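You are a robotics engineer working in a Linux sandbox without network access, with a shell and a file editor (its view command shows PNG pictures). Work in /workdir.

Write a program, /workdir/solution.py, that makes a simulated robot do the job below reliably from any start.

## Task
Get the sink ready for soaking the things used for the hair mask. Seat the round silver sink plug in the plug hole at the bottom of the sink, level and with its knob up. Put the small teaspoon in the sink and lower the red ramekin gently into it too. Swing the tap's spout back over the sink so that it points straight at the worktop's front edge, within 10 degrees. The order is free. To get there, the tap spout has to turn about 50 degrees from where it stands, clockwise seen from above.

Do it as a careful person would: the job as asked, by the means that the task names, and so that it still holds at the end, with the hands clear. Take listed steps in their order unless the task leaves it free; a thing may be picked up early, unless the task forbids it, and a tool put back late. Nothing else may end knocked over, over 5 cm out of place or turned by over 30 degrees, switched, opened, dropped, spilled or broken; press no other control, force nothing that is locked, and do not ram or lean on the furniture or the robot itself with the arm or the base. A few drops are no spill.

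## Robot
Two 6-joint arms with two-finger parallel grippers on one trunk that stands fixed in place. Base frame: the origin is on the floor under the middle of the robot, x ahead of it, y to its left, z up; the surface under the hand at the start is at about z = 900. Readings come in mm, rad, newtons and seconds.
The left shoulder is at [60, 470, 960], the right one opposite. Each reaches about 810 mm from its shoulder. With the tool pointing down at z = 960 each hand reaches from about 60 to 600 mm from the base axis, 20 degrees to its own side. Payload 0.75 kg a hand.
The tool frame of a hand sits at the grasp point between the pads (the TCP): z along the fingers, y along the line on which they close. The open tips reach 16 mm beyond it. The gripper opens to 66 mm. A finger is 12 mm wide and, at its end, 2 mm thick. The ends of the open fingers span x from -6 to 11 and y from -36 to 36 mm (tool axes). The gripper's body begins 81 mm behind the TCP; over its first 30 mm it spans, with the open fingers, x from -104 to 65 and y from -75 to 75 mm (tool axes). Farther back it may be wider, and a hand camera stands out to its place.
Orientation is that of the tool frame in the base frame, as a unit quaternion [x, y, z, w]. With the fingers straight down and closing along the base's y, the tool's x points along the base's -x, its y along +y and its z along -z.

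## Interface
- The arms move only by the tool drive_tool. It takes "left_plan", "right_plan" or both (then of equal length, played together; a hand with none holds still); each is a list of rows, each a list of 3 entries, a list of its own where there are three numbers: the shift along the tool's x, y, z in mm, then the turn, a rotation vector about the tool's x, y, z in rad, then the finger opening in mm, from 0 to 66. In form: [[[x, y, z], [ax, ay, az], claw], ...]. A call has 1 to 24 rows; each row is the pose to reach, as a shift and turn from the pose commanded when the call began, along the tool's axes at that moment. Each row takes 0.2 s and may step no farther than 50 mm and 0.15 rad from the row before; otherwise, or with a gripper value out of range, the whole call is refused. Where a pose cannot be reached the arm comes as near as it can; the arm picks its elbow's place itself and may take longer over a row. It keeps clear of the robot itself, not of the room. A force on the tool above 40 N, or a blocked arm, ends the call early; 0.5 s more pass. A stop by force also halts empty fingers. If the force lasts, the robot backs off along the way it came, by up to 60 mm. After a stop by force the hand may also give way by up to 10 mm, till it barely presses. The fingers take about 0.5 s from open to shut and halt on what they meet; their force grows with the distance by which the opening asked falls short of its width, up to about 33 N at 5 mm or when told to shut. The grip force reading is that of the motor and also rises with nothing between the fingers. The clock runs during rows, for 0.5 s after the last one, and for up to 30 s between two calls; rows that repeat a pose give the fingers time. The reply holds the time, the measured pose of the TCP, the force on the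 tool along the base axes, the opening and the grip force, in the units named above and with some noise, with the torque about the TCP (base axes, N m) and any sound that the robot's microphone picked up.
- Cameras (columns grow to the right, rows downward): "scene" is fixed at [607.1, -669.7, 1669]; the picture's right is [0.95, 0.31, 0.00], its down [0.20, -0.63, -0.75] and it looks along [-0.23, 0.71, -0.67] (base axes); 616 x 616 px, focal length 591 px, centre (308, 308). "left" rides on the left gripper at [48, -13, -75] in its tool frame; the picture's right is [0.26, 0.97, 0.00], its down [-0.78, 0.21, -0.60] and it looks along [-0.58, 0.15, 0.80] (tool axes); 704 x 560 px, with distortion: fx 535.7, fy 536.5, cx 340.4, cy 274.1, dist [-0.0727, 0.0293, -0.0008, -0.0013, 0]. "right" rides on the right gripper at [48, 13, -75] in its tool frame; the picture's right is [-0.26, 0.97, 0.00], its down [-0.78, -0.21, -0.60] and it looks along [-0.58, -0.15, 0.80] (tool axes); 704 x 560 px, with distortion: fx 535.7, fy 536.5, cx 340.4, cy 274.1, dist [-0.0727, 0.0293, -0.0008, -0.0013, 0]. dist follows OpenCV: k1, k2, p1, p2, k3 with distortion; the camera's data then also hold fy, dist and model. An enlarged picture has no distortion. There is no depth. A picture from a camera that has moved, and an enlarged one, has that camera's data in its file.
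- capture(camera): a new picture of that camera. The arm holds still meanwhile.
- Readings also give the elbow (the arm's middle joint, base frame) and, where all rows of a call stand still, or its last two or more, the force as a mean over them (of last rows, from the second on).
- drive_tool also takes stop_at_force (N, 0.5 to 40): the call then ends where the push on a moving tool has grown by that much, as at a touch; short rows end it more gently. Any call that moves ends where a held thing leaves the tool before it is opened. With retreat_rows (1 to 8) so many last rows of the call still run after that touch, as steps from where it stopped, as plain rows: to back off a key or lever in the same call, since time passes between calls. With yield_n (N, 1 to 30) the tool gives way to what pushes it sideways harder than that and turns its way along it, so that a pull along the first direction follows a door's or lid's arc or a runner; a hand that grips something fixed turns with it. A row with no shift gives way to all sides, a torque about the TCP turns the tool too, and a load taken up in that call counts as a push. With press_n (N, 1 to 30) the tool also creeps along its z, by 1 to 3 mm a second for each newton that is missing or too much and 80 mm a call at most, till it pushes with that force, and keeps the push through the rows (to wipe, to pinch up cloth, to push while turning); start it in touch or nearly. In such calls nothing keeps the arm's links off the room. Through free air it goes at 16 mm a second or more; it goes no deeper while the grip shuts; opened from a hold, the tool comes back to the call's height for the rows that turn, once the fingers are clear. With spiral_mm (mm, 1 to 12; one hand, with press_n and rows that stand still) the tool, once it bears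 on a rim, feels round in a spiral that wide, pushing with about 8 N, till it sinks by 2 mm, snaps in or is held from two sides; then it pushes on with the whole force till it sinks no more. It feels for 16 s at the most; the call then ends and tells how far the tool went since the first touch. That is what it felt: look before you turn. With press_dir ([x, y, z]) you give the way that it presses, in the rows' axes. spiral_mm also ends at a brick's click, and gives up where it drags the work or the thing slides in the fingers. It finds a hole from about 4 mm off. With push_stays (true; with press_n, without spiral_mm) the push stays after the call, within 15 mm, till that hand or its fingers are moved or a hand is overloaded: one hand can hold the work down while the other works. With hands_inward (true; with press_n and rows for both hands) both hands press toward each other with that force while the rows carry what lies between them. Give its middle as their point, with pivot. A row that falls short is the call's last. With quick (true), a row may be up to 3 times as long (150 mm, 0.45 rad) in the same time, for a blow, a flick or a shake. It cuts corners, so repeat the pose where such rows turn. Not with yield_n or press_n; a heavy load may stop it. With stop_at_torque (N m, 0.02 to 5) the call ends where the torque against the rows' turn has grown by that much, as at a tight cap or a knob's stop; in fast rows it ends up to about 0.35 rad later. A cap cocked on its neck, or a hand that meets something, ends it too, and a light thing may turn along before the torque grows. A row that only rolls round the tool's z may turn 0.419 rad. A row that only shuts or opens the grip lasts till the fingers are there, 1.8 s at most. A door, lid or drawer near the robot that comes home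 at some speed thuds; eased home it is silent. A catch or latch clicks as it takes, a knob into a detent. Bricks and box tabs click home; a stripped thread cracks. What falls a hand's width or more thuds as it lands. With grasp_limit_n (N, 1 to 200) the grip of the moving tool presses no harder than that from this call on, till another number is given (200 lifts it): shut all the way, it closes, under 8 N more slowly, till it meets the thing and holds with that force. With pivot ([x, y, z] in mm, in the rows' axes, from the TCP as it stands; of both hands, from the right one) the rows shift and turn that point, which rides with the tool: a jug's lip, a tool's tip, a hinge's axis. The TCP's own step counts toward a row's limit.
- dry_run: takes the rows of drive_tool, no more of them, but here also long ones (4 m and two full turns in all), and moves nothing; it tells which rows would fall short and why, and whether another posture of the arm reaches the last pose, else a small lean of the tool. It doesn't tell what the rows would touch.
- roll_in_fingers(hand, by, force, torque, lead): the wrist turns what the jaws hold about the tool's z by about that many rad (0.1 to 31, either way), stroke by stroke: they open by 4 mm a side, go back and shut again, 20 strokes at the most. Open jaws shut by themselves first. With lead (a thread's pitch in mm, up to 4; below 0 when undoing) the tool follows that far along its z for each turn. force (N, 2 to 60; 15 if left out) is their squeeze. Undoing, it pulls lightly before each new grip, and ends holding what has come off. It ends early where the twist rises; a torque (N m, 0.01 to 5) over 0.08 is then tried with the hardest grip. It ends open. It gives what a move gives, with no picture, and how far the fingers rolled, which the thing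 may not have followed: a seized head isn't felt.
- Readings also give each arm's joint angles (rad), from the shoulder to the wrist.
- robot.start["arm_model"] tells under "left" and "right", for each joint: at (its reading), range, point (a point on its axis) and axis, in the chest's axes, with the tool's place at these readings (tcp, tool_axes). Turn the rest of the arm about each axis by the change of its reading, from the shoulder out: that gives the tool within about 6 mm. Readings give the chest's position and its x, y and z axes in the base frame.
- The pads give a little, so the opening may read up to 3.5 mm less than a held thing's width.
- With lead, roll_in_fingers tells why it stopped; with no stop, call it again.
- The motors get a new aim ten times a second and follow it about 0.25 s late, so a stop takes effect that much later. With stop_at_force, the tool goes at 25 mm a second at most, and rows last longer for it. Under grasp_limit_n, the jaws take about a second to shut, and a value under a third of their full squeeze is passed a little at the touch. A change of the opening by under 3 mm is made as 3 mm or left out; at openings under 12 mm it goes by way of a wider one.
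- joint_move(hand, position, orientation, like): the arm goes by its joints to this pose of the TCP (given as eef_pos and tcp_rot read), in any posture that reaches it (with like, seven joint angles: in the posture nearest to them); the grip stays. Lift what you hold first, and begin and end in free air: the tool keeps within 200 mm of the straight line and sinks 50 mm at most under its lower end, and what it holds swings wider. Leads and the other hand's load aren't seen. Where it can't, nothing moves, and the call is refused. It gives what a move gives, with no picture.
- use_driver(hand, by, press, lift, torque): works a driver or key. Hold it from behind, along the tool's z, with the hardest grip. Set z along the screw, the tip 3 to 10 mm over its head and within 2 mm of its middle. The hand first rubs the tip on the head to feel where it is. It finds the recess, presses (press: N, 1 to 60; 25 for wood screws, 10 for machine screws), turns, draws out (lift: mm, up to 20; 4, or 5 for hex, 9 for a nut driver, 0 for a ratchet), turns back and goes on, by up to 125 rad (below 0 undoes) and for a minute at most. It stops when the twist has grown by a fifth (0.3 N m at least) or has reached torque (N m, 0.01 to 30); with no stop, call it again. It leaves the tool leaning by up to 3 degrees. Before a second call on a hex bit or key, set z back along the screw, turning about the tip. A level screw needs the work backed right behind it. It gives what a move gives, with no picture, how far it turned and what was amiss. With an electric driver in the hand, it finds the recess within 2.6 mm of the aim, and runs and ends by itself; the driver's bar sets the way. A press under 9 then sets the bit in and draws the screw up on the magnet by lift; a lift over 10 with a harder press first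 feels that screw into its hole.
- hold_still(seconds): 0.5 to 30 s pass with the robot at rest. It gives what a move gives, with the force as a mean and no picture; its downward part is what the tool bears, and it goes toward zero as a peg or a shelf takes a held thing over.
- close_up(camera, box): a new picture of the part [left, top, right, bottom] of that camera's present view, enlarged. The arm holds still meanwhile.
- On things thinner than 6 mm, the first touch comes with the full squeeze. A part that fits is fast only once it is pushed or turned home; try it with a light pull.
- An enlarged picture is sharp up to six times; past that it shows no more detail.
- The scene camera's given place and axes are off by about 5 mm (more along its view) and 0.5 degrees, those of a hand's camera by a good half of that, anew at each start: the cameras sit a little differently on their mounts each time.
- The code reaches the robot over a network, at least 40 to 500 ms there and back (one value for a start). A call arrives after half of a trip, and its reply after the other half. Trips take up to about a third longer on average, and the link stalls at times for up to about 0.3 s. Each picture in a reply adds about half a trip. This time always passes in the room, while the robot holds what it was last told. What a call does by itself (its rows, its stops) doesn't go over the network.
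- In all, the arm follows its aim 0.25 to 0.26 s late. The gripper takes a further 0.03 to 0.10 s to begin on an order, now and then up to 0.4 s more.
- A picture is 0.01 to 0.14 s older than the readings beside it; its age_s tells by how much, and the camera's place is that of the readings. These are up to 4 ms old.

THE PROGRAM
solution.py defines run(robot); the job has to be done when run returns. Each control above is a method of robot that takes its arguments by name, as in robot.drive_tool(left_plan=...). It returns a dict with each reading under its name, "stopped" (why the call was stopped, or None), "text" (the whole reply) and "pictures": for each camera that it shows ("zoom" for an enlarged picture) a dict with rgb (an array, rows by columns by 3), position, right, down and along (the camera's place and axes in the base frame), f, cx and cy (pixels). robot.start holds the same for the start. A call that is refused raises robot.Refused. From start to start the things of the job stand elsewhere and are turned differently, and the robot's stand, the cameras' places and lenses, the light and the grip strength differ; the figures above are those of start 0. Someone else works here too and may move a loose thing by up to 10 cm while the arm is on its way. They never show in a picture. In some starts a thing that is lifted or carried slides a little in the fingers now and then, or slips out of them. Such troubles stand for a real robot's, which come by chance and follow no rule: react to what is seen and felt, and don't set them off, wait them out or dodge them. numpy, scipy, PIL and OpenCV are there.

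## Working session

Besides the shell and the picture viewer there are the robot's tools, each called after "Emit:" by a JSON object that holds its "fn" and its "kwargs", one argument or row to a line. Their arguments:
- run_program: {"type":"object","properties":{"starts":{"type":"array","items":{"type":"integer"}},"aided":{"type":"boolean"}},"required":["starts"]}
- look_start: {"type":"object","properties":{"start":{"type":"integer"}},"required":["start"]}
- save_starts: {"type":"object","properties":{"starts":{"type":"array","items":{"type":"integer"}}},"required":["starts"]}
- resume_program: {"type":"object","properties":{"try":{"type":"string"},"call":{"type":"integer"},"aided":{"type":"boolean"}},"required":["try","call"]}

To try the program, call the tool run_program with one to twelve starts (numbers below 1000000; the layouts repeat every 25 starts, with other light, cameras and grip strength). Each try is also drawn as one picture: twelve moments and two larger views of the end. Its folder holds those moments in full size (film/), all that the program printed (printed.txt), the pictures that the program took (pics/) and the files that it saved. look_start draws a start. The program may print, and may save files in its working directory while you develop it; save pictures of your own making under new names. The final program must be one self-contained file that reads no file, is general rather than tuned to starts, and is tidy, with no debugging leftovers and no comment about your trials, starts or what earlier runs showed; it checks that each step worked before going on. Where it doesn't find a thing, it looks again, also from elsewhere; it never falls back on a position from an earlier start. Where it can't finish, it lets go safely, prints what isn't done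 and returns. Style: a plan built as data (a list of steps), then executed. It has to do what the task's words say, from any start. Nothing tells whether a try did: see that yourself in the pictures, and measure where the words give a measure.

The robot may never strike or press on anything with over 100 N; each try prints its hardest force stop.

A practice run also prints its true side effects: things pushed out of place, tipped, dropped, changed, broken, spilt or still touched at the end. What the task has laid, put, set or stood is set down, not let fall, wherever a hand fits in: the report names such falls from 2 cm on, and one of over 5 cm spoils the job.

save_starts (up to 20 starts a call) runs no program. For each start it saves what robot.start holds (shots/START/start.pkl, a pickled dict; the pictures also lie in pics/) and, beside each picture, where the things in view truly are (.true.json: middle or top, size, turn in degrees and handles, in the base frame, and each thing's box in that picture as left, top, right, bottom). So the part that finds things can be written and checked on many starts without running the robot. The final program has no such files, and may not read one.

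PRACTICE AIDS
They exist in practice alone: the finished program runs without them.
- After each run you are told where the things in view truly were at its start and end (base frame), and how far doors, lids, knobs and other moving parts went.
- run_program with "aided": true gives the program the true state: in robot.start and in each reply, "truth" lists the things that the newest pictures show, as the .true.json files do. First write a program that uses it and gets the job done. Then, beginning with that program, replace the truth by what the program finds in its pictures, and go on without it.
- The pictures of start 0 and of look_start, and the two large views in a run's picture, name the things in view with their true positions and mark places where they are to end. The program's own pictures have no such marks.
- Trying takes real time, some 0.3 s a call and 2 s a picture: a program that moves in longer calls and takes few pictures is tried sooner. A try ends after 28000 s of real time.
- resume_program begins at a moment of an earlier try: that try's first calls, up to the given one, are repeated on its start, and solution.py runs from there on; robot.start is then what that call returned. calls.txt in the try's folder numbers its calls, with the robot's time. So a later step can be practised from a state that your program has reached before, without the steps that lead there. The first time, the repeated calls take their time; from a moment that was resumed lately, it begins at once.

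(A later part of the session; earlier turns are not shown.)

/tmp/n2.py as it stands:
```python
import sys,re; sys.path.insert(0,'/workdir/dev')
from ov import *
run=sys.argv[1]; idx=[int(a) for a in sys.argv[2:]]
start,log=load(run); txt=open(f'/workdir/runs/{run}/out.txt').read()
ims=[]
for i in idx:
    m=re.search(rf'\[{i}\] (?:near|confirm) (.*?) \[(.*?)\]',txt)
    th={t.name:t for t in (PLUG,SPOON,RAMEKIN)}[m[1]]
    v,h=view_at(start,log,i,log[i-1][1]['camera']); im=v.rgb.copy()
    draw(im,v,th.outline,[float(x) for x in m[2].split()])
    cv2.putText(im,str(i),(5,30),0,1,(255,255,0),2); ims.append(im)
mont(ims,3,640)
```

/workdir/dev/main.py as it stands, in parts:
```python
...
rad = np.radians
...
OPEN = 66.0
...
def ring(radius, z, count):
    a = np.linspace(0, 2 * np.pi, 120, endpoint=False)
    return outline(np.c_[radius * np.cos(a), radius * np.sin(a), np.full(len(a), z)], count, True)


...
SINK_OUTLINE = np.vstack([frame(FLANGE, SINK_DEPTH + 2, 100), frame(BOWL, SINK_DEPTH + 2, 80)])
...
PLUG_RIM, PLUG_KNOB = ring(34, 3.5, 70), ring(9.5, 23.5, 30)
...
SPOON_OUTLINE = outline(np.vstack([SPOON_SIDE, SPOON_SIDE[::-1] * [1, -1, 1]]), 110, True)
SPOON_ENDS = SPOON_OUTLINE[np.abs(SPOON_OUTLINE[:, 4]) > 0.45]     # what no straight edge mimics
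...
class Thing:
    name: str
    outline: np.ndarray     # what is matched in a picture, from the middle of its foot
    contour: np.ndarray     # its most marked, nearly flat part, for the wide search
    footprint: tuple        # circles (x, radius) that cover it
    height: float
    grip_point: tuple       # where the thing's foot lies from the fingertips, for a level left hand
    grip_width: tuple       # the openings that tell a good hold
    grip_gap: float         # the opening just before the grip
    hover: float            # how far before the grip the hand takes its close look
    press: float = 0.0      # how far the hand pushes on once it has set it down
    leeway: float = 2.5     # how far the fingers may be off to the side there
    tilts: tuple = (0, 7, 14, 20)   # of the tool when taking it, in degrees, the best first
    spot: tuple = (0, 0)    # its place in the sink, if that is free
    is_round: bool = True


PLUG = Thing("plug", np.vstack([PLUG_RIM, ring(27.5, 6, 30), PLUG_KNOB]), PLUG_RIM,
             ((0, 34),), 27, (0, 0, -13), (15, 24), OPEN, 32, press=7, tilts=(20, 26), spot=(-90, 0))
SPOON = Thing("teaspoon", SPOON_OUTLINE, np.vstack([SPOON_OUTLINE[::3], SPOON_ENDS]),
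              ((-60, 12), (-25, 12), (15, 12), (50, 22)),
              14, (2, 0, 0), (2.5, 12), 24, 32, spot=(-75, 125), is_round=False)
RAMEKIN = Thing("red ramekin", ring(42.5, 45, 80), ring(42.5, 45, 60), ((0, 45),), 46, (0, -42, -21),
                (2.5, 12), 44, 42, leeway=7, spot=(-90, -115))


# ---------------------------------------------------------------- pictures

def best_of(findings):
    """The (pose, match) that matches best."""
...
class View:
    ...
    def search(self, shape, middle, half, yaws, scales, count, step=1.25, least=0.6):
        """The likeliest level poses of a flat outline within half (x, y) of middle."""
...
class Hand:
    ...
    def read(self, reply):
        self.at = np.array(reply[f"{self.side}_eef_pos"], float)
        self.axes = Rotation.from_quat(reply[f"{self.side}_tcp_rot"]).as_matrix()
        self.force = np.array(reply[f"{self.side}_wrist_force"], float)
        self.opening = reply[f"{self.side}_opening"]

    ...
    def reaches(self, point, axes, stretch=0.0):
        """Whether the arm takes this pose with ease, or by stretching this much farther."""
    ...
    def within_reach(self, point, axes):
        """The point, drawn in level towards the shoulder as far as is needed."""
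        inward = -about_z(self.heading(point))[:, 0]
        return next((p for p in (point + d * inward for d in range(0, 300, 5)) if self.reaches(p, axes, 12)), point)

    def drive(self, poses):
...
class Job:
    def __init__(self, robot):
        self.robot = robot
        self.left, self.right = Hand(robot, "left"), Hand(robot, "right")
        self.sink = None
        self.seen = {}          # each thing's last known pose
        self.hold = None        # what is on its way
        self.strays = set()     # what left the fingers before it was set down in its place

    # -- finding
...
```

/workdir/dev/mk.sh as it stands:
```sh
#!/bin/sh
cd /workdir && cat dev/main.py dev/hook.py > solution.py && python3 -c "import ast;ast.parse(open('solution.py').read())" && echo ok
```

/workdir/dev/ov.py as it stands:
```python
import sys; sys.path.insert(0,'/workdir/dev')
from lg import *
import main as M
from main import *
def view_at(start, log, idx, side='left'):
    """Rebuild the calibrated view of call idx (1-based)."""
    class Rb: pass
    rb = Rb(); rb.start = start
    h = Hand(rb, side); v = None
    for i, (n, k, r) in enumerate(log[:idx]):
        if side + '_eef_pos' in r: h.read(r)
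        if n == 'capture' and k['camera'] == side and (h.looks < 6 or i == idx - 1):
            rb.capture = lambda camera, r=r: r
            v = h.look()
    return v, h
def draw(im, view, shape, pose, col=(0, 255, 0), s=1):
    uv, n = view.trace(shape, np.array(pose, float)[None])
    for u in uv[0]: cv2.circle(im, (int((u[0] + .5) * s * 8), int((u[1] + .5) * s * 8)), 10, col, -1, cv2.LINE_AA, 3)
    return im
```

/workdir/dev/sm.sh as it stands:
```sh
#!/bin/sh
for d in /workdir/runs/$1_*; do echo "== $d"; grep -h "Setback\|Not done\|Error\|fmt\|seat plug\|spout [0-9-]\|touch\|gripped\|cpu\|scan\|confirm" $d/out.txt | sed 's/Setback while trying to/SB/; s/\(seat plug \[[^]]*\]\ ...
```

```bash
cd /workdir; cat > /tmp/ed.py <<'E'
s=open('/workdir/dev/main.py').read()
def rep(a,b,n=1):
    global s
    assert s.count(a)==n,(s.count(a),a)
    s=s.replace(a,b)
def between(a,b,new):
    global s
    i=s.index(a); j=s.index(b,i)
    s=s[:i]+new+s[j:]
between('PLUG = Thing(','''

# ---------------------------------------------------------------- pictures''','''PLUG = Thing("plug", np.vstack([PLUG_RIM, ring(27.5, 6, 30), PLUG_KNOB]), PLUG_RIM,
             footprint=((0, 34),), height=27, spot=(-90, 0),
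             grip_point=(0, 0, -13), grip_width=(15, 24), grip_gap=OPEN, hover=32, tilts=(20, 26), press=7)
SPOON = Thing("teaspoon", SPOON_OUTLINE, np.vstack([SPOON_OUTLINE[::3], SPOON_ENDS]),
              footprint=((-60, 12), (-25, 12), (15, 12), (50, 22)), height=14, spot=(-75, 125),
              grip_point=(2, 0, 0), grip_width=(2.5, 12), grip_gap=24, hover=32, is_round=False)
RAMEKIN = Thing("red ramekin", ring(42.5, 45, 80), ring(42.5, 45, 60),
                footprint=((0, 45),), height=46, spot=(-90, -115),
                grip_point=(0, -42, -21), grip_width=(2.5, 12), grip_gap=44, hover=42, leeway=7)
''')
between('''    grip_point: tuple ''','''    is_round: bool''','''    spot: tuple             # its place on the sink's open floor, if that is free
    grip_point: tuple       # where the thing's foot lies from the fingertips, for a level left hand
    grip_width: tuple       # the openings that tell a good hold
    grip_gap: float         # the opening just before the grip
    hover: float            # how far before the grip the hand takes its close look
    leeway: float = 2.5     # how far the fingers may be off to the side there
    tilts: tuple = (0, 7, 14, 20)   # of the tool when taking it, in degrees, the best first
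    press: float = 0.0      # how far the hand pushes on once it has set it down
''')
rep('''        return next((p for p in (point + d * inward for d in range(0, 300, 5)) if self.reaches(p, axes, 12)), point)
''','''        nearer = (point + distance * inward for distance in range(0, 300, 5))
        return next((place for place in nearer if self.reaches(place, axes, 12)), point)
''')
rep('''        self.sink = None
        for take in views:
            view = take()
            guess = view.search(SINK_OUTLINE, middle, half, rad(np.arange(-20, 21, 2)), (1,), 1, step=4, least=0.4)[0]
''','''        yaws = rad(np.arange(-20, 21, 2))
        self.sink = None
        for take in views:
            view = take()
            guess = view.search(SINK_OUTLINE, middle, half, yaws, (1,), 1, step=4, least=0.4)[0]
''')
open('/workdir/dev/main.py','w').write(s)
E
python3 /tmp/ed.py; dev/mk.sh; python3 -c "import sys; sys.path.insert(0,'dev'); import main"; cp dev/main.py dev/main_v24.py
```

```text
ok
```

Emit:
{"fn": "run_program", "kwargs": {
  "starts": [40,41,42,43,44,45,46,47,48,49,50,51]
}}

```text
start 40: the program ran to its end; ended at 379 s after 306 calls; force stops 0; side effects: none; picture: runs/024_start40/film.png
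truly, at the start (base frame, mm): plug middle [283.0, 66.0, 913.0], turned -43.0 degrees; kitchen sink plug hole top [575.0, 278.0, 730.0], turned -90.0 degrees; teaspoon middle [275.0, 221.0, 907.0], turned -107.0 degrees; sink bowl middle [547.0, 278.0, 742.0], turned -90.0 degrees; ramekin middle [285.0, -59.0, 923.0], turned 105.0 degrees; tap spout middle [730.0, 218.0, 1172.0], turned to 50.0 degrees (shut 0.0, open 60.0); dish brush middle [420.0, 625.0, 920.0], turned 2.0 degrees; ramekin middle [550.0, -375.0, 923.0], turned -90.0 degrees; silicone spatula middle [518.0, -590.0, 906.0], turned -87.0 degrees; kitchen scale tare button middle [523.0, -281.0, 919.0], slid to -0.0 (shut 0.0, open 2.0); egg bowl middle [675.0, -490.0, 934.0], turned -90.0 degrees; egg middle [680.0, -469.0, 927.0], turned 84.0 degrees; egg middle [680.0, -510.0, 928.0], turned -83.0 degrees; sponge middle [650.0, 615.0, 916.0]
truly, at the end (base frame, mm): plug middle [573.0, 278.0, 744.0], turned -3.0 degrees; kitchen sink plug hole top [575.0, 278.0, 730.0], turned -90.0 degrees; teaspoon middle [480.0, 368.0, 737.0], turned 3.0 degrees; sink bowl middle [547.0, 278.0, 742.0], turned -90.0 degrees; ramekin middle [487.0, 161.0, 753.0], turned 160.0 degrees; tap spout middle [702.0, 279.0, 1172.0], turned to -0.9 degrees (shut 0.0, open 60.0); dish brush middle [420.0, 625.0, 920.0], turned 2.0 degrees; ramekin middle [550.0, -375.0, 923.0], turned -90.0 degrees; silicone spatula middle [518.0, -590.0, 906.0], turned -87.0 degrees; kitchen scale tare button middle [523.0, -281.0, 919.0], slid to -0.0 (shut 0.0, open 2.0); egg bowl middle [675.0, -490.0, 934.0], turned -90.0 degrees; egg middle [680.0, -469.0, 927.0], turned 84.0 degrees; egg middle [680.0, -510.0, 928.0],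 turned -83.0 degrees; sponge middle [650.0, 615.0, 916.0]
truly, parts that move: tap spout turns from 0 (shut) to 60 (open) degrees: 50 at the start, -0.9 to 50 on the way, -0.9 at the end; kitchen scale tare button slides from 0 (shut) to 2 (open) mm: -0 at the start, -0 to -0 on the way, -0 at the end; tap lever turns from 0 (shut) to 40 (open) degrees: 0 at the start, 0 to 0 on the way, 0 at the end; top left kitchen unit drawer slides from 0 (shut) to 475 (open) mm: 0 at the start, 0 to 0 on the way, 0 at the end

start 41: the program ran to its end; ended at 244 s after 185 calls; force stops 0; side effects: none; picture: runs/024_start41/film.png
truly, at the start (base frame, mm): plug middle [276.0, 144.0, 913.0], turned 112.0 degrees; kitchen sink plug hole top [575.0, 278.0, 730.0], turned -90.0 degrees; teaspoon middle [271.0, 288.0, 908.0], turned -135.0 degrees; sink bowl middle [547.0, 278.0, 742.0], turned -90.0 degrees; ramekin middle [319.0, -76.0, 923.0], turned 84.0 degrees; tap spout middle [730.0, 218.0, 1172.0], turned to 50.0 degrees (shut 0.0, open 60.0); dish brush middle [420.0, 625.0, 920.0], turned 2.0 degrees; ramekin middle [550.0, -375.0, 923.0], turned -90.0 degrees; silicone spatula middle [518.0, -590.0, 906.0], turned -87.0 degrees; kitchen scale tare button middle [523.0, -281.0, 919.0], slid to -0.0 (shut 0.0, open 2.0); egg bowl middle [675.0, -490.0, 934.0], turned -90.0 degrees; egg middle [680.0, -469.0, 927.0], turned 84.0 degrees; egg middle [680.0, -510.0, 928.0], turned -83.0 degrees; sponge middle [650.0, 615.0, 916.0]
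truly, at the end (base frame, mm): plug middle [574.0, 279.0, 744.0], turned 155.0 degrees; kitchen sink plug hole top [575.0, 278.0, 730.0], turned -90.0 degrees; teaspoon middle [496.0, 373.0, 737.0], turned -174.0 degrees; sink bowl middle [547.0, 278.0, 742.0], turned -90.0 degrees; ramekin middle [486.0, 166.0, 753.0], turned 127.0 degrees; tap spout middle [702.0, 280.0, 1172.0], turned to -1.3 degrees (shut 0.0, open 60.0); ramekin middle [550.0, -375.0, 923.0], turned -90.0 degrees; silicone spatula middle [518.0, -590.0, 906.0], turned -87.0 degrees; kitchen scale tare button middle [523.0, -281.0, 919.0], slid to -0.0 (shut 0.0, open 2.0); egg bowl middle [675.0, -490.0, 934.0], turned -90.0 degrees; egg middle [680.0, -469.0, 927.0], turned 84.0 degrees; egg middle [680.0, -510.0, 928.0], turned -83.0 degrees
truly, parts that move: tap spout turns from 0 (shut) to 60 (open) degrees: 50 at the start, -1.3 to 50 on the way, -1.3 at the end; kitchen scale tare button slides from 0 (shut) to 2 (open) mm: -0 at the start, -0 to -0 on the way, -0 at the end; tap lever turns from 0 (shut) to 40 (open) degrees: 0 at the start, 0 to 0 on the way, 0 at the end; kettle lid turns from 0 (shut) to 82 (open) degrees: -0 at the start, -0 to -0 on the way, -0 at the end; kettle switch turns from 0 (shut) to 14 (open) degrees: 0 at the start, 0 to 0 on the way, 0 at the end

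start 42: the program ran to its end; ended at 342 s after 234 calls; force stops 0; side effects: none; picture: runs/024_start42/film.png
truly, at the start (base frame, mm): plug middle [258.0, 39.0, 913.0], turned -178.0 degrees; kitchen sink plug hole top [575.0, 228.0, 730.0], turned -90.0 degrees; teaspoon middle [288.0, 318.0, 907.0], turned -80.0 degrees; sink bowl middle [547.0, 228.0, 742.0], turned -90.0 degrees; ramekin middle [371.0, -97.0, 923.0], turned -24.0 degrees; tap spout middle [730.0, 168.0, 1172.0], turned to 50.0 degrees (shut 0.0, open 60.0); dish brush middle [420.0, 575.0, 920.0], turned 2.0 degrees; ramekin middle [550.0, -425.0, 923.0], turned -90.0 degrees; kitchen scale tare button middle [523.0, -331.0, 919.0], slid to -0.0 (shut 0.0, open 2.0); silicone spatula middle [518.0, -640.0, 906.0], turned -87.0 degrees; sponge middle [650.0, 565.0, 916.0]; kitchen scale middle [605.0, -270.0, 909.0], turned -86.0 degrees; egg bowl middle [675.0, -540.0, 934.0], turned -90.0 degrees; egg middle [680.0, -519.0, 927.0], turned 84.0 degrees
truly, at the end (base frame, mm): plug middle [576.0, 230.0, 743.0], turned -139.0 degrees; kitchen sink plug hole top [575.0, 228.0, 730.0], turned -90.0 degrees; teaspoon middle [489.0, 324.0, 737.0], turned 0.0 degrees; sink bowl middle [547.0, 228.0, 742.0], turned -90.0 degrees; ramekin middle [487.0, 118.0, 753.0], turned -5.0 degrees; tap spout middle [702.0, 230.0, 1172.0], turned to -1.2 degrees (shut 0.0, open 60.0); dish brush middle [420.0, 575.0, 920.0], turned 2.0 degrees; ramekin middle [550.0, -425.0, 923.0], turned -90.0 degrees; kitchen scale tare button middle [523.0, -331.0, 919.0], slid to -0.0 (shut 0.0, open 2.0); silicone spatula middle [518.0, -640.0, 906.0], turned -87.0 degrees; sponge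 middle [650.0, 565.0, 916.0]; kitchen scale middle [605.0, -270.0, 909.0], turned -86.0 degrees; egg bowl middle [675.0, -540.0, 934.0], turned -90.0 degrees; egg middle [680.0, -519.0, 927.0], turned 84.0 degrees
truly, parts that move: tap spout turns from 0 (shut) to 60 (open) degrees: 50 at the start, -1.3 to 50.1 on the way, -1.2 at the end; kitchen scale tare button slides from 0 (shut) to 2 (open) mm: -0 at the start, -0 to -0 on the way, -0 at the end; tap lever turns from 0 (shut) to 40 (open) degrees: 0 at the start, 0 to 0 on the way, 0 at the end; top left kitchen unit drawer slides from 0 (shut) to 475 (open) mm: 0 at the start, 0 to 0 on the way, 0 at the end; kettle switch turns from 0 (shut) to 14 (open) degrees: 0 at the start, 0 to 0 on the way, 0 at the end

start 43: the program ran to its end; ended at 263 s after 193 calls; force stops 0; side effects: none; picture: runs/024_start43/film.png
truly, at the start (base frame, mm): plug middle [294.0, 205.0, 915.0], turned -179.0 degrees; kitchen sink plug hole top [575.0, 328.0, 730.0], turned -90.0 degrees; teaspoon middle [283.0, 413.0, 907.0], turned 66.0 degrees; sink bowl middle [547.0, 328.0, 742.0], turned -90.0 degrees; ramekin middle [287.0, 9.0, 923.0], turned 59.0 degrees; tap spout middle [730.0, 268.0, 1172.0], turned to 50.0 degrees (shut 0.0, open 60.0); dish brush middle [420.0, 675.0, 920.0], turned 2.0 degrees; silicone spatula middle [518.0, -540.0, 906.0], turned -87.0 degrees; ramekin middle [550.0, -325.0, 923.0], turned -90.0 degrees; kitchen scale tare button middle [523.0, -231.0, 919.0], slid to -0.0 (shut 0.0, open 2.0); spoon middle [585.0, -645.0, 909.0], turned -82.0 degrees; egg bowl middle [675.0, -440.0, 934.0], turned -90.0 degrees; egg middle [680.0, -460.0, 928.0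], turned -83.0 degrees; egg middle [680.0, -419.0, 927.0], turned 84.0 degrees
truly, at the end (base frame, mm): plug middle [574.0, 329.0, 744.0], turned -151.0 degrees; kitchen sink plug hole top [575.0, 328.0, 730.0], turned -90.0 degrees; teaspoon middle [478.0, 421.0, 737.0], turned 7.0 degrees; sink bowl middle [547.0, 328.0, 742.0], turned -90.0 degrees; ramekin middle [489.0, 213.0, 753.0], turned 133.0 degrees; tap spout middle [702.0, 328.0, 1172.0], turned to -0.2 degrees (shut 0.0, open 60.0); dish brush middle [420.0, 675.0, 920.0], turned 2.0 degrees; silicone spatula middle [518.0, -540.0, 906.0], turned -87.0 degrees; ramekin middle [550.0, -325.0, 923.0], turned -90.0 degrees; kitchen scale tare button middle [523.0, -231.0, 919.0], slid to -0.0 (shut 0.0, open 2.0); spoon middle [585.0, -645.0, 909.0], turned -82.0 degrees; egg bowl middle [675.0, -440.0, 934.0], turned -90.0 degrees; egg middle [680.0, -460.0, 928.0], turned -83.0 degrees; egg middle [680.0, -419.0, 927.0], turned 84.0 degrees
truly, parts that move: tap spout turns from 0 (shut) to 60 (open) degrees: 50 at the start, -0.3 to 50 on the way, -0.2 at the end; kitchen scale tare button slides from 0 (shut) to 2 (open) mm: -0 at the start, -0 to -0 on the way, -0 at the end; tap lever turns from 0 (shut) to 40 (open) degrees: 0 at the start, 0 to 0 on the way, 0 at the end; kettle switch turns from 0 (shut) to 14 (open) degrees: 0 at the start, 0 to 0 on the way, 0 at the end

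start 44: the program ran to its end; ended at 430 s after 260 calls; force stops 0; side effects: none; picture: runs/024_start44/film.png
truly, at the start (base frame, mm): plug middle [286.0, 50.0, 913.0], turned 97.0 degrees; kitchen sink plug hole top [575.0, 228.0, 730.0], turned -90.0 degrees; teaspoon middle [249.0, 231.0, 907.0], turned -80.0 degrees; sink bowl middle [547.0, 228.0, 742.0], turned -90.0 degrees; ramekin middle [349.0, -158.0, 923.0], turned 5.0 degrees; tap spout middle [730.0, 168.0, 1172.0], turned to 50.0 degrees (shut 0.0, open 60.0); dish brush middle [420.0, 575.0, 920.0], turned 2.0 degrees; ramekin middle [550.0, -425.0, 923.0], turned -90.0 degrees; kitchen scale tare button middle [523.0, -331.0, 919.0], slid to -0.0 (shut 0.0, open 2.0); silicone spatula middle [518.0, -640.0, 906.0], turned -87.0 degrees; sponge middle [650.0, 565.0, 916.0]; kitchen scale middle [605.0, -270.0, 909.0], turned -86.0 degrees; egg bowl middle [675.0, -540.0, 934.0], turned -90.0 degrees; egg middle [680.0, -519.0, 927.0], turned 84.0 degrees
truly, at the end (base frame, mm): plug middle [574.0, 228.0, 744.0], turned 134.0 degrees; kitchen sink plug hole top [575.0, 228.0, 730.0], turned -90.0 degrees; teaspoon middle [485.0, 325.0, 737.0], turned 3.0 degrees; sink bowl middle [547.0, 228.0, 742.0], turned -90.0 degrees; ramekin middle [486.0, 112.0, 753.0], turned -38.0 degrees; tap spout middle [702.0, 231.0, 1172.0], turned to -2.4 degrees (shut 0.0, open 60.0); dish brush middle [420.0, 575.0, 920.0], turned 2.0 degrees; ramekin middle [550.0, -425.0, 923.0], turned -90.0 degrees; kitchen scale tare button middle [523.0, -331.0, 919.0], slid to -0.0 (shut 0.0, open 2.0); silicone spatula middle [518.0, -640.0, 906.0], turned -87.0 degrees; kitchen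 scale middle [605.0, -270.0, 909.0], turned -86.0 degrees; egg bowl middle [675.0, -540.0, 934.0], turned -90.0 degrees; egg middle [680.0, -519.0, 927.0], turned 84.0 degrees
truly, parts that move: tap spout turns from 0 (shut) to 60 (open) degrees: 50 at the start, -2.4 to 50.1 on the way, -2.4 at the end; kitchen scale tare button slides from 0 (shut) to 2 (open) mm: -0 at the start, -0 to -0 on the way, -0 at the end; tap lever turns from 0 (shut) to 40 (open) degrees: 0 at the start, 0 to 0 on the way, 0 at the end; top left kitchen unit drawer slides from 0 (shut) to 475 (open) mm: 0 at the start, 0 to 0 on the way, 0 at the end; kettle lid turns from 0 (shut) to 82 (open) degrees: -0 at the start, -0 to -0 on the way, -0 at the end

start 45: the program ran to its end; ended at 294 s after 216 calls; force stops 0; side effects: none; picture: runs/024_start45/film.png
truly, at the start (base frame, mm): plug middle [280.0, 64.0, 913.0], turned -31.0 degrees; kitchen sink plug hole top [575.0, 278.0, 730.0], turned -90.0 degrees; teaspoon middle [275.0, 292.0, 907.0], turned 127.0 degrees; sink bowl middle [547.0, 278.0, 742.0], turned -90.0 degrees; ramekin middle [356.0, -111.0, 923.0], turned -157.0 degrees; tap spout middle [730.0, 218.0, 1172.0], turned to 50.0 degrees (shut 0.0, open 60.0); dish brush middle [420.0, 625.0, 920.0], turned 2.0 degrees; ramekin middle [550.0, -375.0, 923.0], turned -90.0 degrees; silicone spatula middle [518.0, -590.0, 906.0], turned -87.0 degrees; kitchen scale tare button middle [523.0, -281.0, 919.0], slid to -0.0 (shut 0.0, open 2.0); egg bowl middle [675.0, -490.0, 934.0], turned -90.0 degrees; egg middle [680.0, -469.0, 927.0], turned 84.0 degrees; egg middle [680.0, -510.0, 928.0], turned -83.0 degrees; sponge middle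 [650.0, 615.0, 916.0]
truly, at the end (base frame, mm): plug middle [574.0, 277.0, 743.0], turned 12.0 degrees; kitchen sink plug hole top [575.0, 278.0, 730.0], turned -90.0 degrees; teaspoon middle [499.0, 379.0, 737.0], turned -179.0 degrees; sink bowl middle [547.0, 278.0, 742.0], turned -90.0 degrees; ramekin middle [491.0, 166.0, 753.0], turned -128.0 degrees; tap spout middle [702.0, 278.0, 1172.0], turned to 0.0 degrees (shut 0.0, open 60.0); dish brush middle [420.0, 625.0, 920.0], turned 2.0 degrees; ramekin middle [550.0, -375.0, 923.0], turned -90.0 degrees; silicone spatula middle [518.0, -590.0, 906.0], turned -87.0 degrees; kitchen scale tare button middle [523.0, -281.0, 919.0], slid to -0.0 (shut 0.0, open 2.0); egg bowl middle [675.0, -490.0, 934.0], turned -90.0 degrees; egg middle [680.0, -469.0, 927.0], turned 84.0 degrees; egg middle [680.0, -510.0, 928.0], turned -83.0 degrees; sponge middle [650.0, 615.0, 916.0]
truly, parts that move: tap spout turns from 0 (shut) to 60 (open) degrees: 50 at the start, -0 to 50 on the way, 0 at the end; kitchen scale tare button slides from 0 (shut) to 2 (open) mm: -0 at the start, -0 to -0 on the way, -0 at the end; tap lever turns from 0 (shut) to 40 (open) degrees: 0 at the start, 0 to 0 on the way, 0 at the end; kettle lid turns from 0 (shut) to 82 (open) degrees: -0 at the start, -0 to -0 on the way, -0 at the end; kettle switch turns from 0 (shut) to 14 (open) degrees: 0 at the start, 0 to 0 on the way, 0 at the end

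start 46: the program ran to its end; ended at 232 s after 172 calls; force stops 0; side effects: none; picture: runs/024_start46/film.png
truly, at the start (base frame, mm): plug middle [272.0, 171.0, 913.0], turned 134.0 degrees; kitchen sink plug hole top [575.0, 278.0, 730.0], turned -90.0 degrees; teaspoon middle [275.0, 412.0, 907.0], turned -50.0 degrees; sink bowl middle [547.0, 278.0, 742.0], turned -90.0 degrees; ramekin middle [283.0, -31.0, 923.0], turned 13.0 degrees; tap spout middle [730.0, 218.0, 1172.0], turned to 50.0 degrees (shut 0.0, open 60.0); dish brush middle [420.0, 625.0, 920.0], turned 2.0 degrees; ramekin middle [550.0, -375.0, 923.0], turned -90.0 degrees; silicone spatula middle [518.0, -590.0, 906.0], turned -87.0 degrees; kitchen scale tare button middle [523.0, -281.0, 919.0], slid to -0.0 (shut 0.0, open 2.0); top left kitchen unit drawer middle [478.0, -372.0, 770.0], slid to 0.0 (shut 0.0, open 475.0); egg bowl middle [675.0, -490.0, 934.0], turned -90.0 degrees; egg middle [680.0, -469.0, 927.0], turned 84.0 degrees; egg middle [680.0, -510.0, 928.0], turned -83.0 degrees
truly, at the end (base frame, mm): plug middle [576.0, 277.0, 743.0], turned 164.0 degrees; kitchen sink plug hole top [575.0, 278.0, 730.0], turned -90.0 degrees; teaspoon middle [484.0, 369.0, 737.0], turned 6.0 degrees; sink bowl middle [547.0, 278.0, 742.0], turned -90.0 degrees; ramekin middle [488.0, 158.0, 753.0], turned 45.0 degrees; tap spout middle [702.0, 278.0, 1172.0], turned to -0.2 degrees (shut 0.0, open 60.0); dish brush middle [420.0, 625.0, 920.0], turned 2.0 degrees; ramekin middle [550.0, -375.0, 923.0], turned -90.0 degrees; silicone spatula middle [518.0, -590.0, 906.0], turned -87.0 degrees; kitchen scale tare button middle [523.0, -281.0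, 919.0], slid to -0.0 (shut 0.0, open 2.0); top left kitchen unit drawer middle [478.0, -372.0, 770.0], slid to 0.0 (shut 0.0, open 475.0); egg bowl middle [675.0, -490.0, 934.0], turned -90.0 degrees; egg middle [680.0, -469.0, 927.0], turned 84.0 degrees; egg middle [680.0, -510.0, 928.0], turned -83.0 degrees
truly, parts that move: tap spout turns from 0 (shut) to 60 (open) degrees: 50 at the start, -0.2 to 50 on the way, -0.2 at the end; kitchen scale tare button slides from 0 (shut) to 2 (open) mm: -0 at the start, -0 to -0 on the way, -0 at the end; top left kitchen unit drawer slides from 0 (shut) to 475 (open) mm: 0 at the start, 0 to 0 on the way, 0 at the end; tap lever turns from 0 (shut) to 40 (open) degrees: 0 at the start, 0 to 0 on the way, 0 at the end; left kitchen unit sink cupboard door turns from 0 (shut) to 94 (open) degrees: 0 at the start, 0 to 0 on the way, 0 at the end; right kitchen unit sink cupboard door turns from 0 (shut) to 94 (open) degrees: 0 at the start, 0 to 0 on the way, 0 at the end; kettle lid turns from 0 (shut) to 82 (open) degrees: -0 at the start, -0 to -0 on the way, -0 at the end

start 47: the program ran to its end; ended at 214 s after 169 calls; force stops 0; side effects: none; picture: runs/024_start47/film.png
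truly, at the start (base frame, mm): plug middle [277.0, 256.0, 913.0], turned -179.0 degrees; kitchen sink plug hole top [575.0, 278.0, 730.0], turned -90.0 degrees; teaspoon middle [278.0, 392.0, 907.0], turned -50.0 degrees; sink bowl middle [547.0, 278.0, 742.0], turned -90.0 degrees; ramekin middle [350.0, -57.0, 923.0], turned -169.0 degrees; tap spout middle [730.0, 218.0, 1172.0], turned to 50.0 degrees (shut 0.0, open 60.0); dish brush middle [420.0, 625.0, 920.0], turned 2.0 degrees; ramekin middle [550.0, -375.0, 923.0], turned -90.0 degrees; silicone spatula middle [518.0, -590.0, 906.0], turned -87.0 degrees; top left kitchen unit drawer middle [478.0, -372.0, 770.0], slid to 0.0 (shut 0.0, open 475.0); egg bowl middle [675.0, -490.0, 934.0], turned -90.0 degrees; egg middle [680.0, -469.0, 927.0], turned 84.0 degrees; egg middle [680.0, -510.0, 928.0], turned -83.0 degrees
truly, at the end (base frame, mm): plug middle [573.0, 278.0, 744.0], turned -158.0 degrees; kitchen sink plug hole top [575.0, 278.0, 730.0], turned -90.0 degrees; teaspoon middle [500.0, 371.0, 737.0], turned 9.0 degrees; sink bowl middle [547.0, 278.0, 742.0], turned -90.0 degrees; ramekin middle [484.0, 162.0, 753.0], turned -161.0 degrees; tap spout middle [702.0, 279.0, 1172.0], turned to -0.9 degrees (shut 0.0, open 60.0); ramekin middle [550.0, -375.0, 923.0], turned -90.0 degrees; silicone spatula middle [518.0, -590.0, 906.0], turned -87.0 degrees; kitchen scale tare button middle [523.0, -281.0, 919.0], slid to -0.0 (shut 0.0, open 2.0); top left kitchen unit drawer middle [478.0, -372.0, 770.0], slid to 0.0 (shut 0.0, open 475.0); egg bowl middle [675.0, -490.0, 934.0], turned -90.0 degrees; egg middle [680.0, -469.0, 927.0], turned 84.0 degrees; egg middle [680.0, -510.0, 928.0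], turned -83.0 degrees
truly, parts that move: tap spout turns from 0 (shut) to 60 (open) degrees: 50 at the start, -0.9 to 50 on the way, -0.9 at the end; top left kitchen unit drawer slides from 0 (shut) to 475 (open) mm: 0 at the start, 0 to 0 on the way, 0 at the end; tap lever turns from 0 (shut) to 40 (open) degrees: 0 at the start, 0 to 0 on the way, 0 at the end; kitchen scale tare button slides from 0 (shut) to 2 (open) mm: -0 at the start, -0 to -0 on the way, -0 at the end; left kitchen unit sink cupboard door turns from 0 (shut) to 94 (open) degrees: 0 at the start, 0 to 0 on the way, 0 at the end; right kitchen unit sink cupboard door turns from 0 (shut) to 94 (open) degrees: 0 at the start, 0 to 0 on the way, 0 at the end; kettle lid turns from 0 (shut) to 82 (open) degrees: -0 at the start, -0 to -0 on the way, -0 at the end

start 48: the program ran to its end; ended at 302 s after 204 calls; force stops 0; side effects: none; picture: runs/024_start48/film.png
truly, at the start (base frame, mm): plug middle [267.0, 117.0, 913.0], turned 136.0 degrees; kitchen sink plug hole top [575.0, 278.0, 730.0], turned -90.0 degrees; teaspoon middle [269.0, 348.0, 907.0], turned 121.0 degrees; sink bowl middle [547.0, 278.0, 742.0], turned -90.0 degrees; ramekin middle [291.0, -76.0, 923.0], turned 141.0 degrees; tap spout middle [730.0, 218.0, 1172.0], turned to 50.0 degrees (shut 0.0, open 60.0); dish brush middle [420.0, 625.0, 920.0], turned 2.0 degrees; ramekin middle [550.0, -375.0, 923.0], turned -90.0 degrees; silicone spatula middle [518.0, -590.0, 906.0], turned -87.0 degrees; kitchen scale tare button middle [523.0, -281.0, 919.0], slid to -0.0 (shut 0.0, open 2.0); top left kitchen unit drawer middle [478.0, -372.0, 770.0], slid to 0.0 (shut 0.0, open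 475.0); egg bowl middle [675.0, -490.0, 934.0], turned -90.0 degrees; egg middle [680.0, -469.0, 927.0], turned 84.0 degrees; egg middle [680.0, -510.0, 928.0], turned -83.0 degrees; sponge middle [650.0, 615.0, 916.0]
truly, at the end (base frame, mm): plug middle [574.0, 279.0, 744.0], turned 174.0 degrees; kitchen sink plug hole top [575.0, 278.0, 730.0], turned -90.0 degrees; teaspoon middle [499.0, 373.0, 737.0], turned -173.0 degrees; sink bowl middle [547.0, 278.0, 742.0], turned -90.0 degrees; ramekin middle [490.0, 162.0, 753.0], turned 160.0 degrees; tap spout middle [702.0, 278.0, 1172.0], turned to 0.3 degrees (shut 0.0, open 60.0); ramekin middle [550.0, -375.0, 923.0], turned -90.0 degrees; silicone spatula middle [518.0, -590.0, 906.0], turned -87.0 degrees; kitchen scale tare button middle [523.0, -281.0, 919.0], slid to -0.0 (shut 0.0, open 2.0); top left kitchen unit drawer middle [478.0, -372.0, 770.0], slid to 0.0 (shut 0.0, open 475.0); egg bowl middle [675.0, -490.0, 934.0], turned -90.0 degrees; egg middle [680.0, -469.0, 927.0], turned 84.0 degrees; egg middle [680.0, -510.0, 928.0], turned -83.0 degrees
truly, parts that move: tap spout turns from 0 (shut) to 60 (open) degrees: 50 at the start, 0.3 to 50 on the way, 0.3 at the end; kitchen scale tare button slides from 0 (shut) to 2 (open) mm: -0 at the start, -0 to -0 on the way, -0 at the end; top left kitchen unit drawer slides from 0 (shut) to 475 (open) mm: 0 at the start, 0 to 0 on the way, 0 at the end; tap lever turns from 0 (shut) to 40 (open) degrees: 0 at the start, 0 to 0 on the way, 0 at the end; left kitchen unit sink cupboard door turns from 0 (shut) to 94 (open) degrees: 0 at the start, 0 to 0 on the way, 0 at the end; second left kitchen unit drawer slides from 0 (shut) to 475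 (open) mm: 0 at the start, 0 to 0 on the way, 0 at the end; right kitchen unit sink cupboard door turns from 0 (shut) to 94 (open) degrees: 0 at the start, 0 to 0 on the way, 0 at the end; kettle lid turns from 0 (shut) to 82 (open) degrees: -0 at the start, -0 to -0 on the way, -0 at the end

start 49: the program ran to its end; ended at 324 s after 213 calls; force stops 0; side effects: none; picture: runs/024_start49/film.png
truly, at the start (base frame, mm): plug middle [265.0, 125.0, 913.0], turned -117.0 degrees; kitchen sink plug hole top [575.0, 278.0, 730.0], turned -90.0 degrees; teaspoon middle [266.0, 321.0, 907.0], turned -94.0 degrees; sink bowl middle [547.0, 278.0, 742.0], turned -90.0 degrees; ramekin middle [317.0, -124.0, 923.0], turned -92.0 degrees; tap spout middle [730.0, 218.0, 1172.0], turned to 50.0 degrees (shut 0.0, open 60.0); dish brush middle [420.0, 625.0, 920.0], turned 2.0 degrees; ramekin middle [550.0, -375.0, 923.0], turned -90.0 degrees; silicone spatula middle [518.0, -590.0, 906.0], turned -87.0 degrees; kitchen scale tare button middle [523.0, -281.0, 919.0], slid to -0.0 (shut 0.0, open 2.0); egg bowl middle [675.0, -490.0, 934.0], turned -90.0 degrees; egg middle [680.0, -469.0, 927.0], turned 84.0 degrees; egg middle [680.0, -510.0, 928.0], turned -83.0 degrees
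truly, at the end (base frame, mm): plug middle [574.0, 280.0, 744.0], turned -81.0 degrees; kitchen sink plug hole top [575.0, 278.0, 730.0], turned -90.0 degrees; teaspoon middle [485.0, 372.0, 737.0], turned 3.0 degrees; sink bowl middle [547.0, 278.0, 742.0], turned -90.0 degrees; ramekin middle [486.0, 161.0, 753.0], turned -108.0 degrees; tap spout middle [702.0, 277.0, 1172.0], turned to 1.0 degrees (shut 0.0, open 60.0); dish brush middle [420.0, 625.0, 920.0], turned 2.0 degrees; ramekin middle [550.0, -375.0, 923.0], turned -90.0 degrees; silicone spatula middle [518.0, -590.0, 906.0], turned -87.0 degrees; kitchen scale tare button middle [523.0, -281.0, 919.0], slid to -0.0 (shut 0.0, open 2.0); egg bowl middle [675.0, -490.0, 934.0], turned -90.0 degrees; egg middle [680.0, -469.0, 927.0], turned 84.0 degrees; egg middle [680.0, -510.0, 928.0], turned -83.0 degrees
truly, parts that move: tap spout turns from 0 (shut) to 60 (open) degrees: 50 at the start, 1 to 50 on the way, 1 at the end; kitchen scale tare button slides from 0 (shut) to 2 (open) mm: -0 at the start, -0 to -0 on the way, -0 at the end; tap lever turns from 0 (shut) to 40 (open) degrees: 0 at the start, 0 to 0 on the way, 0 at the end; kettle switch turns from 0 (shut) to 14 (open) degrees: 0 at the start, 0 to 0 on the way, 0 at the end

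start 50: the program ran to its end; ended at 264 s after 210 calls; force stops 0; side effects: none; picture: runs/024_start50/film.png
truly, at the start (base frame, mm): plug middle [268.0, 77.0, 913.0], turned 179.0 degrees; kitchen sink plug hole top [575.0, 278.0, 730.0], turned -90.0 degrees; teaspoon middle [290.0, 211.0, 907.0], turned 68.0 degrees; sink bowl middle [547.0, 278.0, 742.0], turned -90.0 degrees; ramekin middle [368.0, -95.0, 923.0], turned 171.0 degrees; tap spout middle [730.0, 218.0, 1172.0], turned to 50.0 degrees (shut 0.0, open 60.0); dish brush middle [420.0, 625.0, 920.0], turned 2.0 degrees; ramekin middle [550.0, -375.0, 923.0], turned -90.0 degrees; silicone spatula middle [518.0, -590.0, 906.0], turned -87.0 degrees; kitchen scale tare button middle [523.0, -281.0, 919.0], slid to -0.0 (shut 0.0, open 2.0); egg bowl middle [675.0, -490.0, 934.0], turned -90.0 degrees; egg middle [680.0, -469.0, 927.0], turned 84.0 degrees; egg middle [680.0, -510.0, 928.0], turned -83.0 degrees
truly, at the end (base frame, mm): plug middle [574.0, 278.0, 744.0], turned -140.0 degrees; kitchen sink plug hole top [575.0, 278.0, 730.0], turned -90.0 degrees; teaspoon middle [498.0, 372.0, 737.0], turned -173.0 degrees; sink bowl middle [547.0, 278.0, 742.0], turned -90.0 degrees; ramekin middle [487.0, 162.0, 753.0], turned -172.0 degrees; tap spout middle [702.0, 279.0, 1172.0], turned to -0.6 degrees (shut 0.0, open 60.0); dish brush middle [420.0, 625.0, 920.0], turned 2.0 degrees; ramekin middle [550.0, -375.0, 923.0], turned -90.0 degrees; silicone spatula middle [518.0, -590.0, 906.0], turned -87.0 degrees; kitchen scale tare button middle [523.0, -281.0, 919.0], slid to -0.0 (shut 0.0, open 2.0); egg bowl middle [675.0, -490.0, 934.0], turned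 -90.0 degrees; egg middle [680.0, -469.0, 927.0], turned 84.0 degrees; egg middle [680.0, -510.0, 928.0], turned -83.0 degrees
truly, parts that move: tap spout turns from 0 (shut) to 60 (open) degrees: 50 at the start, -0.6 to 50 on the way, -0.6 at the end; kitchen scale tare button slides from 0 (shut) to 2 (open) mm: -0 at the start, -0 to -0 on the way, -0 at the end; tap lever turns from 0 (shut) to 40 (open) degrees: 0 at the start, 0 to 0 on the way, 0 at the end

start 51: the program ran to its end; ended at 251 s after 167 calls; force stops 0; side effects: none; picture: runs/024_start51/film.png
truly, at the start (base frame, mm): plug middle [271.0, 147.0, 913.0], turned -42.0 degrees; kitchen sink plug hole top [575.0, 278.0, 730.0], turned -90.0 degrees; teaspoon middle [286.0, 443.0, 907.0], turned -98.0 degrees; sink bowl middle [547.0, 278.0, 742.0], turned -90.0 degrees; ramekin middle [305.0, -96.0, 923.0], turned 157.0 degrees; tap spout middle [730.0, 218.0, 1172.0], turned to 50.0 degrees (shut 0.0, open 60.0); dish brush middle [420.0, 625.0, 920.0], turned 2.0 degrees; ramekin middle [550.0, -375.0, 923.0], turned -90.0 degrees; silicone spatula middle [518.0, -590.0, 906.0], turned -87.0 degrees; kitchen scale tare button middle [523.0, -281.0, 919.0], slid to -0.0 (shut 0.0, open 2.0); egg bowl middle [675.0, -490.0, 934.0], turned -90.0 degrees; egg middle [680.0, -469.0, 927.0], turned 84.0 degrees; egg middle [680.0, -510.0, 928.0], turned -83.0 degrees; sponge middle [650.0, 615.0, 916.0]
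truly, at the end (base frame, mm): plug middle [575.0, 278.0, 744.0], turned -10.0 degrees; kitchen sink plug hole top [575.0, 278.0, 730.0], turned -90.0 degrees; teaspoon middle [498.0, 369.0, 737.0], turned -173.0 degrees; sink bowl middle [547.0, 278.0, 742.0], turned -90.0 degrees; ramekin middle [488.0, 164.0, 753.0], turned 177.0 degrees; tap spout middle [702.0, 279.0, 1172.0], turned to -0.5 degrees (shut 0.0, open 60.0); dish brush middle [420.0, 625.0, 920.0], turned 2.0 degrees; ramekin middle [550.0, -375.0, 923.0], turned -90.0 degrees; silicone spatula middle [518.0, -590.0, 906.0], turned -87.0 degrees; kitchen scale tare button middle [523.0, -281.0, 919.0], slid to -0.0 (shut 0.0, open 2.0); egg bowl middle [675.0, -490.0, 934.0], turned -90.0 degrees; egg middle [680.0, -469.0, 927.0], turned 84.0 degrees; egg middle [680.0, -510.0, 928.0], turned -83.0 degrees
truly, parts that move: tap spout turns from 0 (shut) to 60 (open) degrees: 50 at the start, -0.5 to 50 on the way, -0.5 at the end; kitchen scale tare button slides from 0 (shut) to 2 (open) mm: -0 at the start, -0 to -0 on the way, -0 at the end; tap lever turns from 0 (shut) to 40 (open) degrees: 0 at the start, 0 to 0 on the way, 0 at the end
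```

```bash
cd /workdir; grep -h -c Setback runs/024_*/out.txt | tr '\n' ' '; echo; grep "Setback\|Not done\|scan" runs/024_*/out.txt | cut -c6-150; for d in runs/024_*; do echo -n "$d: "; grep -h "touch" $d/out.txt | awk '{printf "%s ", $3}'; grep -c "seat plug" $d/out.txt; done; dev/sm.sh 024 | grep -A1 "start40\|start44" | cut -c1-900
```

```text
4 0 0 1 1 0 0 0 1 1 0 0 
024_start40/out.txt:[82] Setback while trying to put the teaspoon in the sink: it slipped out of the fingers
024_start40/out.txt:[100] scan teaspoon [273.01 239.52 899.76   0.03   0.03   4.49] 0.52
024_start40/out.txt:[104] scan teaspoon [276.17 241.06 900.31  -0.     0.03   4.46] 0.75
024_start40/out.txt:[108] scan teaspoon [365.66 278.87 726.89   0.01   0.01   4.6 ] 0.27
024_start40/out.txt:[110] scan teaspoon [371.46 129.94 728.88  -0.01   0.01   4.77] 0.42
024_start40/out.txt:[112] scan teaspoon [311.59 412.71 898.11   0.04   0.04   4.67] 0.33
024_start40/out.txt:[114] scan teaspoon [365.12 364.22 727.27  -0.     0.01   4.56] 0.24
024_start40/out.txt:[116] scan teaspoon [248.55 -81.32 897.85   0.     0.01   1.44] 0.41
024_start40/out.txt:[118] scan teaspoon [329.69 -62.42 901.38  -0.04  -0.02   5.06] 0.64
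024_start40/out.txt:[122] scan teaspoon [700.09 165.39 729.39   0.03  -0.01   4.61] 0.57
024_start40/out.txt:[129] scan teaspoon [702.06 228.76 727.32  -0.04   0.01   1.58] 0.53
024_start40/out.txt:[136] scan teaspoon [701.32 317.65 728.7    0.03  -0.01   4.63] 0.47
024_start40/out.txt:[144] scan teaspoon [ 221.01 -204.06  902.24   -0.01   -0.01    1.62] 0.00
024_start40/out.txt:[146] scan teaspoon [ 506.54 -276.26  899.38    0.03   -0.01    4.76] 0.52
024_start40/out.txt:[148] Setback while trying to put the teaspoon in the sink: the teaspoon was not found
024_start40/out.txt:[167] Setback while trying to put the teaspoon in the sink: the teaspoon is not where it was
024_start40/out.txt:[234] Setback while trying to put the teaspoon in the sink: the teaspoon does not show in the sink
024_start40/out.txt:[240] scan teaspoon [475.05 368.57 727.68   0.06   0.01   0.04] 0.76
024_start43/out.txt:[77] Setback while trying to put the teaspoon in the sink: it slipped out of the fingers
024_start44/out.txt:[165] Setback while trying to lower the red ramekin into the sink: the red ramekin is not where it was
024_start48/out.txt:[110] Setback while trying to lower the red ramekin into the sink: the red ramekin is not where it was
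024_start49/out.txt:[63] Setback while trying to put the teaspoon in the sink: the teaspoon is not where it was
runs/024_start40: -1.7 1.1 1.5 2.1 3.6 2
runs/024_start41: -2.1 6.1 -3.2 0.2 2
runs/024_start42: -3.4 -3.5 -3.1 1.8 -1.2 2
runs/024_start43: 0.5 2.3 2.4 -0.6 -0.5 2
runs/024_start44: -0.3 0.2 2.1 -1.9 4.8 3.5 2
runs/024_start45: -1.4 2.3 -2.4 3.2 4.7 2
runs/024_start46: -3.7 0.2 1.3 5.6 2
runs/024_start47: 0.5 0.3 1.1 3.9 2
runs/024_start48: 0.7 0.7 1.2 2.8 1.8 2
runs/024_start49: 0.4 1.1 2.1 -1.0 4.8 2
runs/024_start50: -0.7 2.0 -0.9 1.7 3.8 2
runs/024_start51: 1.3 -1.0 -1.4 5.7 2
== /workdir/runs/024_start40
[22] c plug 0.80;[32] g plug 19.6 y -0 t 20;[52] tch -1.7 op 19.6;[58] seat plug [-1.5  0.5  0. ];[61] c sp 0.81;[79] tch 1.1 op 23.5;[80] g sp 5.1 y -59 t 0;[82] SB put the sp in the sink: it slipped out of the fingers;[87] c sp 0.58;[98] c sp 0.59;[100] scan sp [273.01 239.52 899.76   0.03   0.03   4.49] 0.52;[102] c sp 0.54;[104] scan sp [276.17 241.06 900.31  -0.     0.03   4.46] 0.75;[106] c sp 0.57;[108] scan sp [365.66 278.87 726.89   0.01   0.01   4.6 ] 0.27;[110] scan sp [371.46 129.94 728.88  -0.01   0.01   4.77] 0.42;[112] scan sp [311.59 412.71 898.11   0.04   0.04   4.67] 0.33;[114] scan sp [365.12 364.22 727.27  -0.     0.01   4.56] 0.24;[116] scan sp [248.55 -81.32 897.85   0.     0.01   1.44] 0.41;[118] scan sp [329.69 -62.42 901.38  -0.04  -0.02   5.06] 0.64;[120] c sp 0.28;[122] scan sp [700.09 165.39 729.39   0.03  -0.01   4.61] 0.57;[125] c sp 0.35;[129] scan sp [702.
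--
== /workdir/runs/024_start44
[22] c plug 0.83;[33] g plug 19.6 y -1 t 20;[56] tch -0.3 op 19.6;[62] seat plug [-1.  0.  0.];[65] c sp 0.84;[95] tch 0.2 op 24.1;[96] g sp 4.9 y -27 t 0;[115] tch 2.1 op 4.9;[123] c sp 0.76;[127] c ram 0.97;[133] g ram right 4.9 y 5 t 0;[155] tch -1.9 op 4.9;[162] c ram 0.96;[165] SB lower the ram into the sink: the red ramekin is not where it was;[169] c ram 0.97;[181] g ram right 4.4 y 7 t 0;[198] tch 4.8 op 4.2;[205] c ram 0.97;[212] g ram 4.4 y 36 t 14;[229] tch 3.5 op 4.2;[235] c ram 0.94;[239] seat plug [-1.  0.  0.];[242] spout 49.5 0.91;[259] spout -2.6 0.87;[260] cpu 15;
```

```bash
cd /workdir; python3 dev/lg.py 024_start40 78 83 | cut -c1-150; python3 dev/lg.py 024_start43 73 78 | cut -c1-150; sed -n '/\[148\]/,$p' runs/024_start40/out.txt | grep teaspoon | cut -c1-110; sed -i 's/(?:near|confirm) /(?:near|confirm|scan) /; s/mont(ims,3,640)/mont(ims,3,520)/' /tmp/n2.py; python3 /tmp/n2.py 024_start40 61 87 98 104 106 240
```

```text
78 l 1 d [ 0.  0. -2.] g 24 | at [275.5 224.4 916.4] y-106 t1 F [ 3 -2 22] op 24.1 
79 l 1 d [1.9 0.8 6.3] g 24 | at [275.1 224.6 916.4] y-106 t0 F [-2  0  3] op 23.5 
80 l 3 d [0. 0. 0.] g 0 | at [275.1 226.2 916.5] y-106 t1 F [-4  3  1] op 5.1 
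81 l 4 d [ 0.7 -1.2 35. ] g 0 | at [273.4 228.6 939.7] y-106 t2 F [  0   0 -10] op 6.5 
82 l 2 d [ 0.2 -0.4 11.8] g 0 | at [273.2 228.3 941.7] y-106 t2 F [ 2 -2  2] op 0.0 stopped in row 1 (left hand): the held thing left the tool; the co
83 l 3 d [0. 0. 0.] g 20 | at [273.  228.6 941.7] y-105 t3 F [-1  0 -1] op 20.1 
73 l 1 d [ 0.  0. -2.] g 24 | at [284.1 418.9 917.9] y66 t0 F [2 0 7] op 24.4 
74 l 1 d [ 0.  0. -2.] g 24 | at [284.5 419.1 916.4] y66 t1 F [ 1  0 16] op 24.8 
75 l 1 d [1.3 0.2 5.1] g 24 | at [283.5 419.  916.4] y66 t0 F [-6  0 -6] op 24.2 
76 l 3 d [0. 0. 0.] g 0 | at [283.3 419.7 916.7] y66 t0 F [-3  2  0] op 4.7 
77 l 4 d [ 0.7 -0.1 34.8] g 0 | at [282.1 420.3 947.9] y66 t1 F [-2 -1  0] op 0.0 stopped in row 4 (left hand): the held thing left the tool; the comm
78 l 3 d [0. 0. 0.] g 20 | at [282.3 420.5 948. ] y66 t1 F [-4  2 -3] op 20.0 
[148] confirm teaspoon [ 501.92 -274.95  900.15    0.02    0.      4.76] 0.36
[148] Setback while trying to put the teaspoon in the sink: the teaspoon was not found
[159] survey [('teaspoon', array([277.4, 228.8,   4.4]))]
[161] confirm teaspoon [276.64 238.58 898.75   0.01   0.05   4.46] 0.66
[164] near teaspoon [277.41 234.22 898.05   0.05   0.08   4.39]
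[167] Setback while trying to put the teaspoon in the sink: the teaspoon is not where it was
[171] confirm teaspoon [277.37 238.06 898.4   -0.01   0.04   4.46] 0.56
[180] survey [('teaspoon', array([277.4, 228.5,   4.4]))]
[182] confirm teaspoon [277.33 238.38 898.03  -0.01   0.04   4.45] 0.60
[185] near teaspoon [277.8  233.87 897.73   0.04   0.09   4.39]
[187] near teaspoon [277.66 231.51 898.35   0.08   0.08   4.38]
[192] near teaspoon [278.21 231.38 898.85   0.09   0.06   4.38]
[207] gripped teaspoon left 4.6 turn -62 tilt 0
[234] confirm teaspoon [475.79 371.78 727.22   0.03   0.     0.07] 0.56
[234] Setback while trying to put the teaspoon in the sink: the teaspoon does not show in the sink
[238] confirm teaspoon [476.74 367.93 726.61   0.02  -0.02   0.  ] 0.57
[240] scan teaspoon [475.05 368.57 727.68   0.06   0.01   0.04] 0.76
[243] confirm teaspoon [477.28 371.48 725.83   0.03   0.02   0.07] 0.61
[243] Done: put the teaspoon in the sink
```

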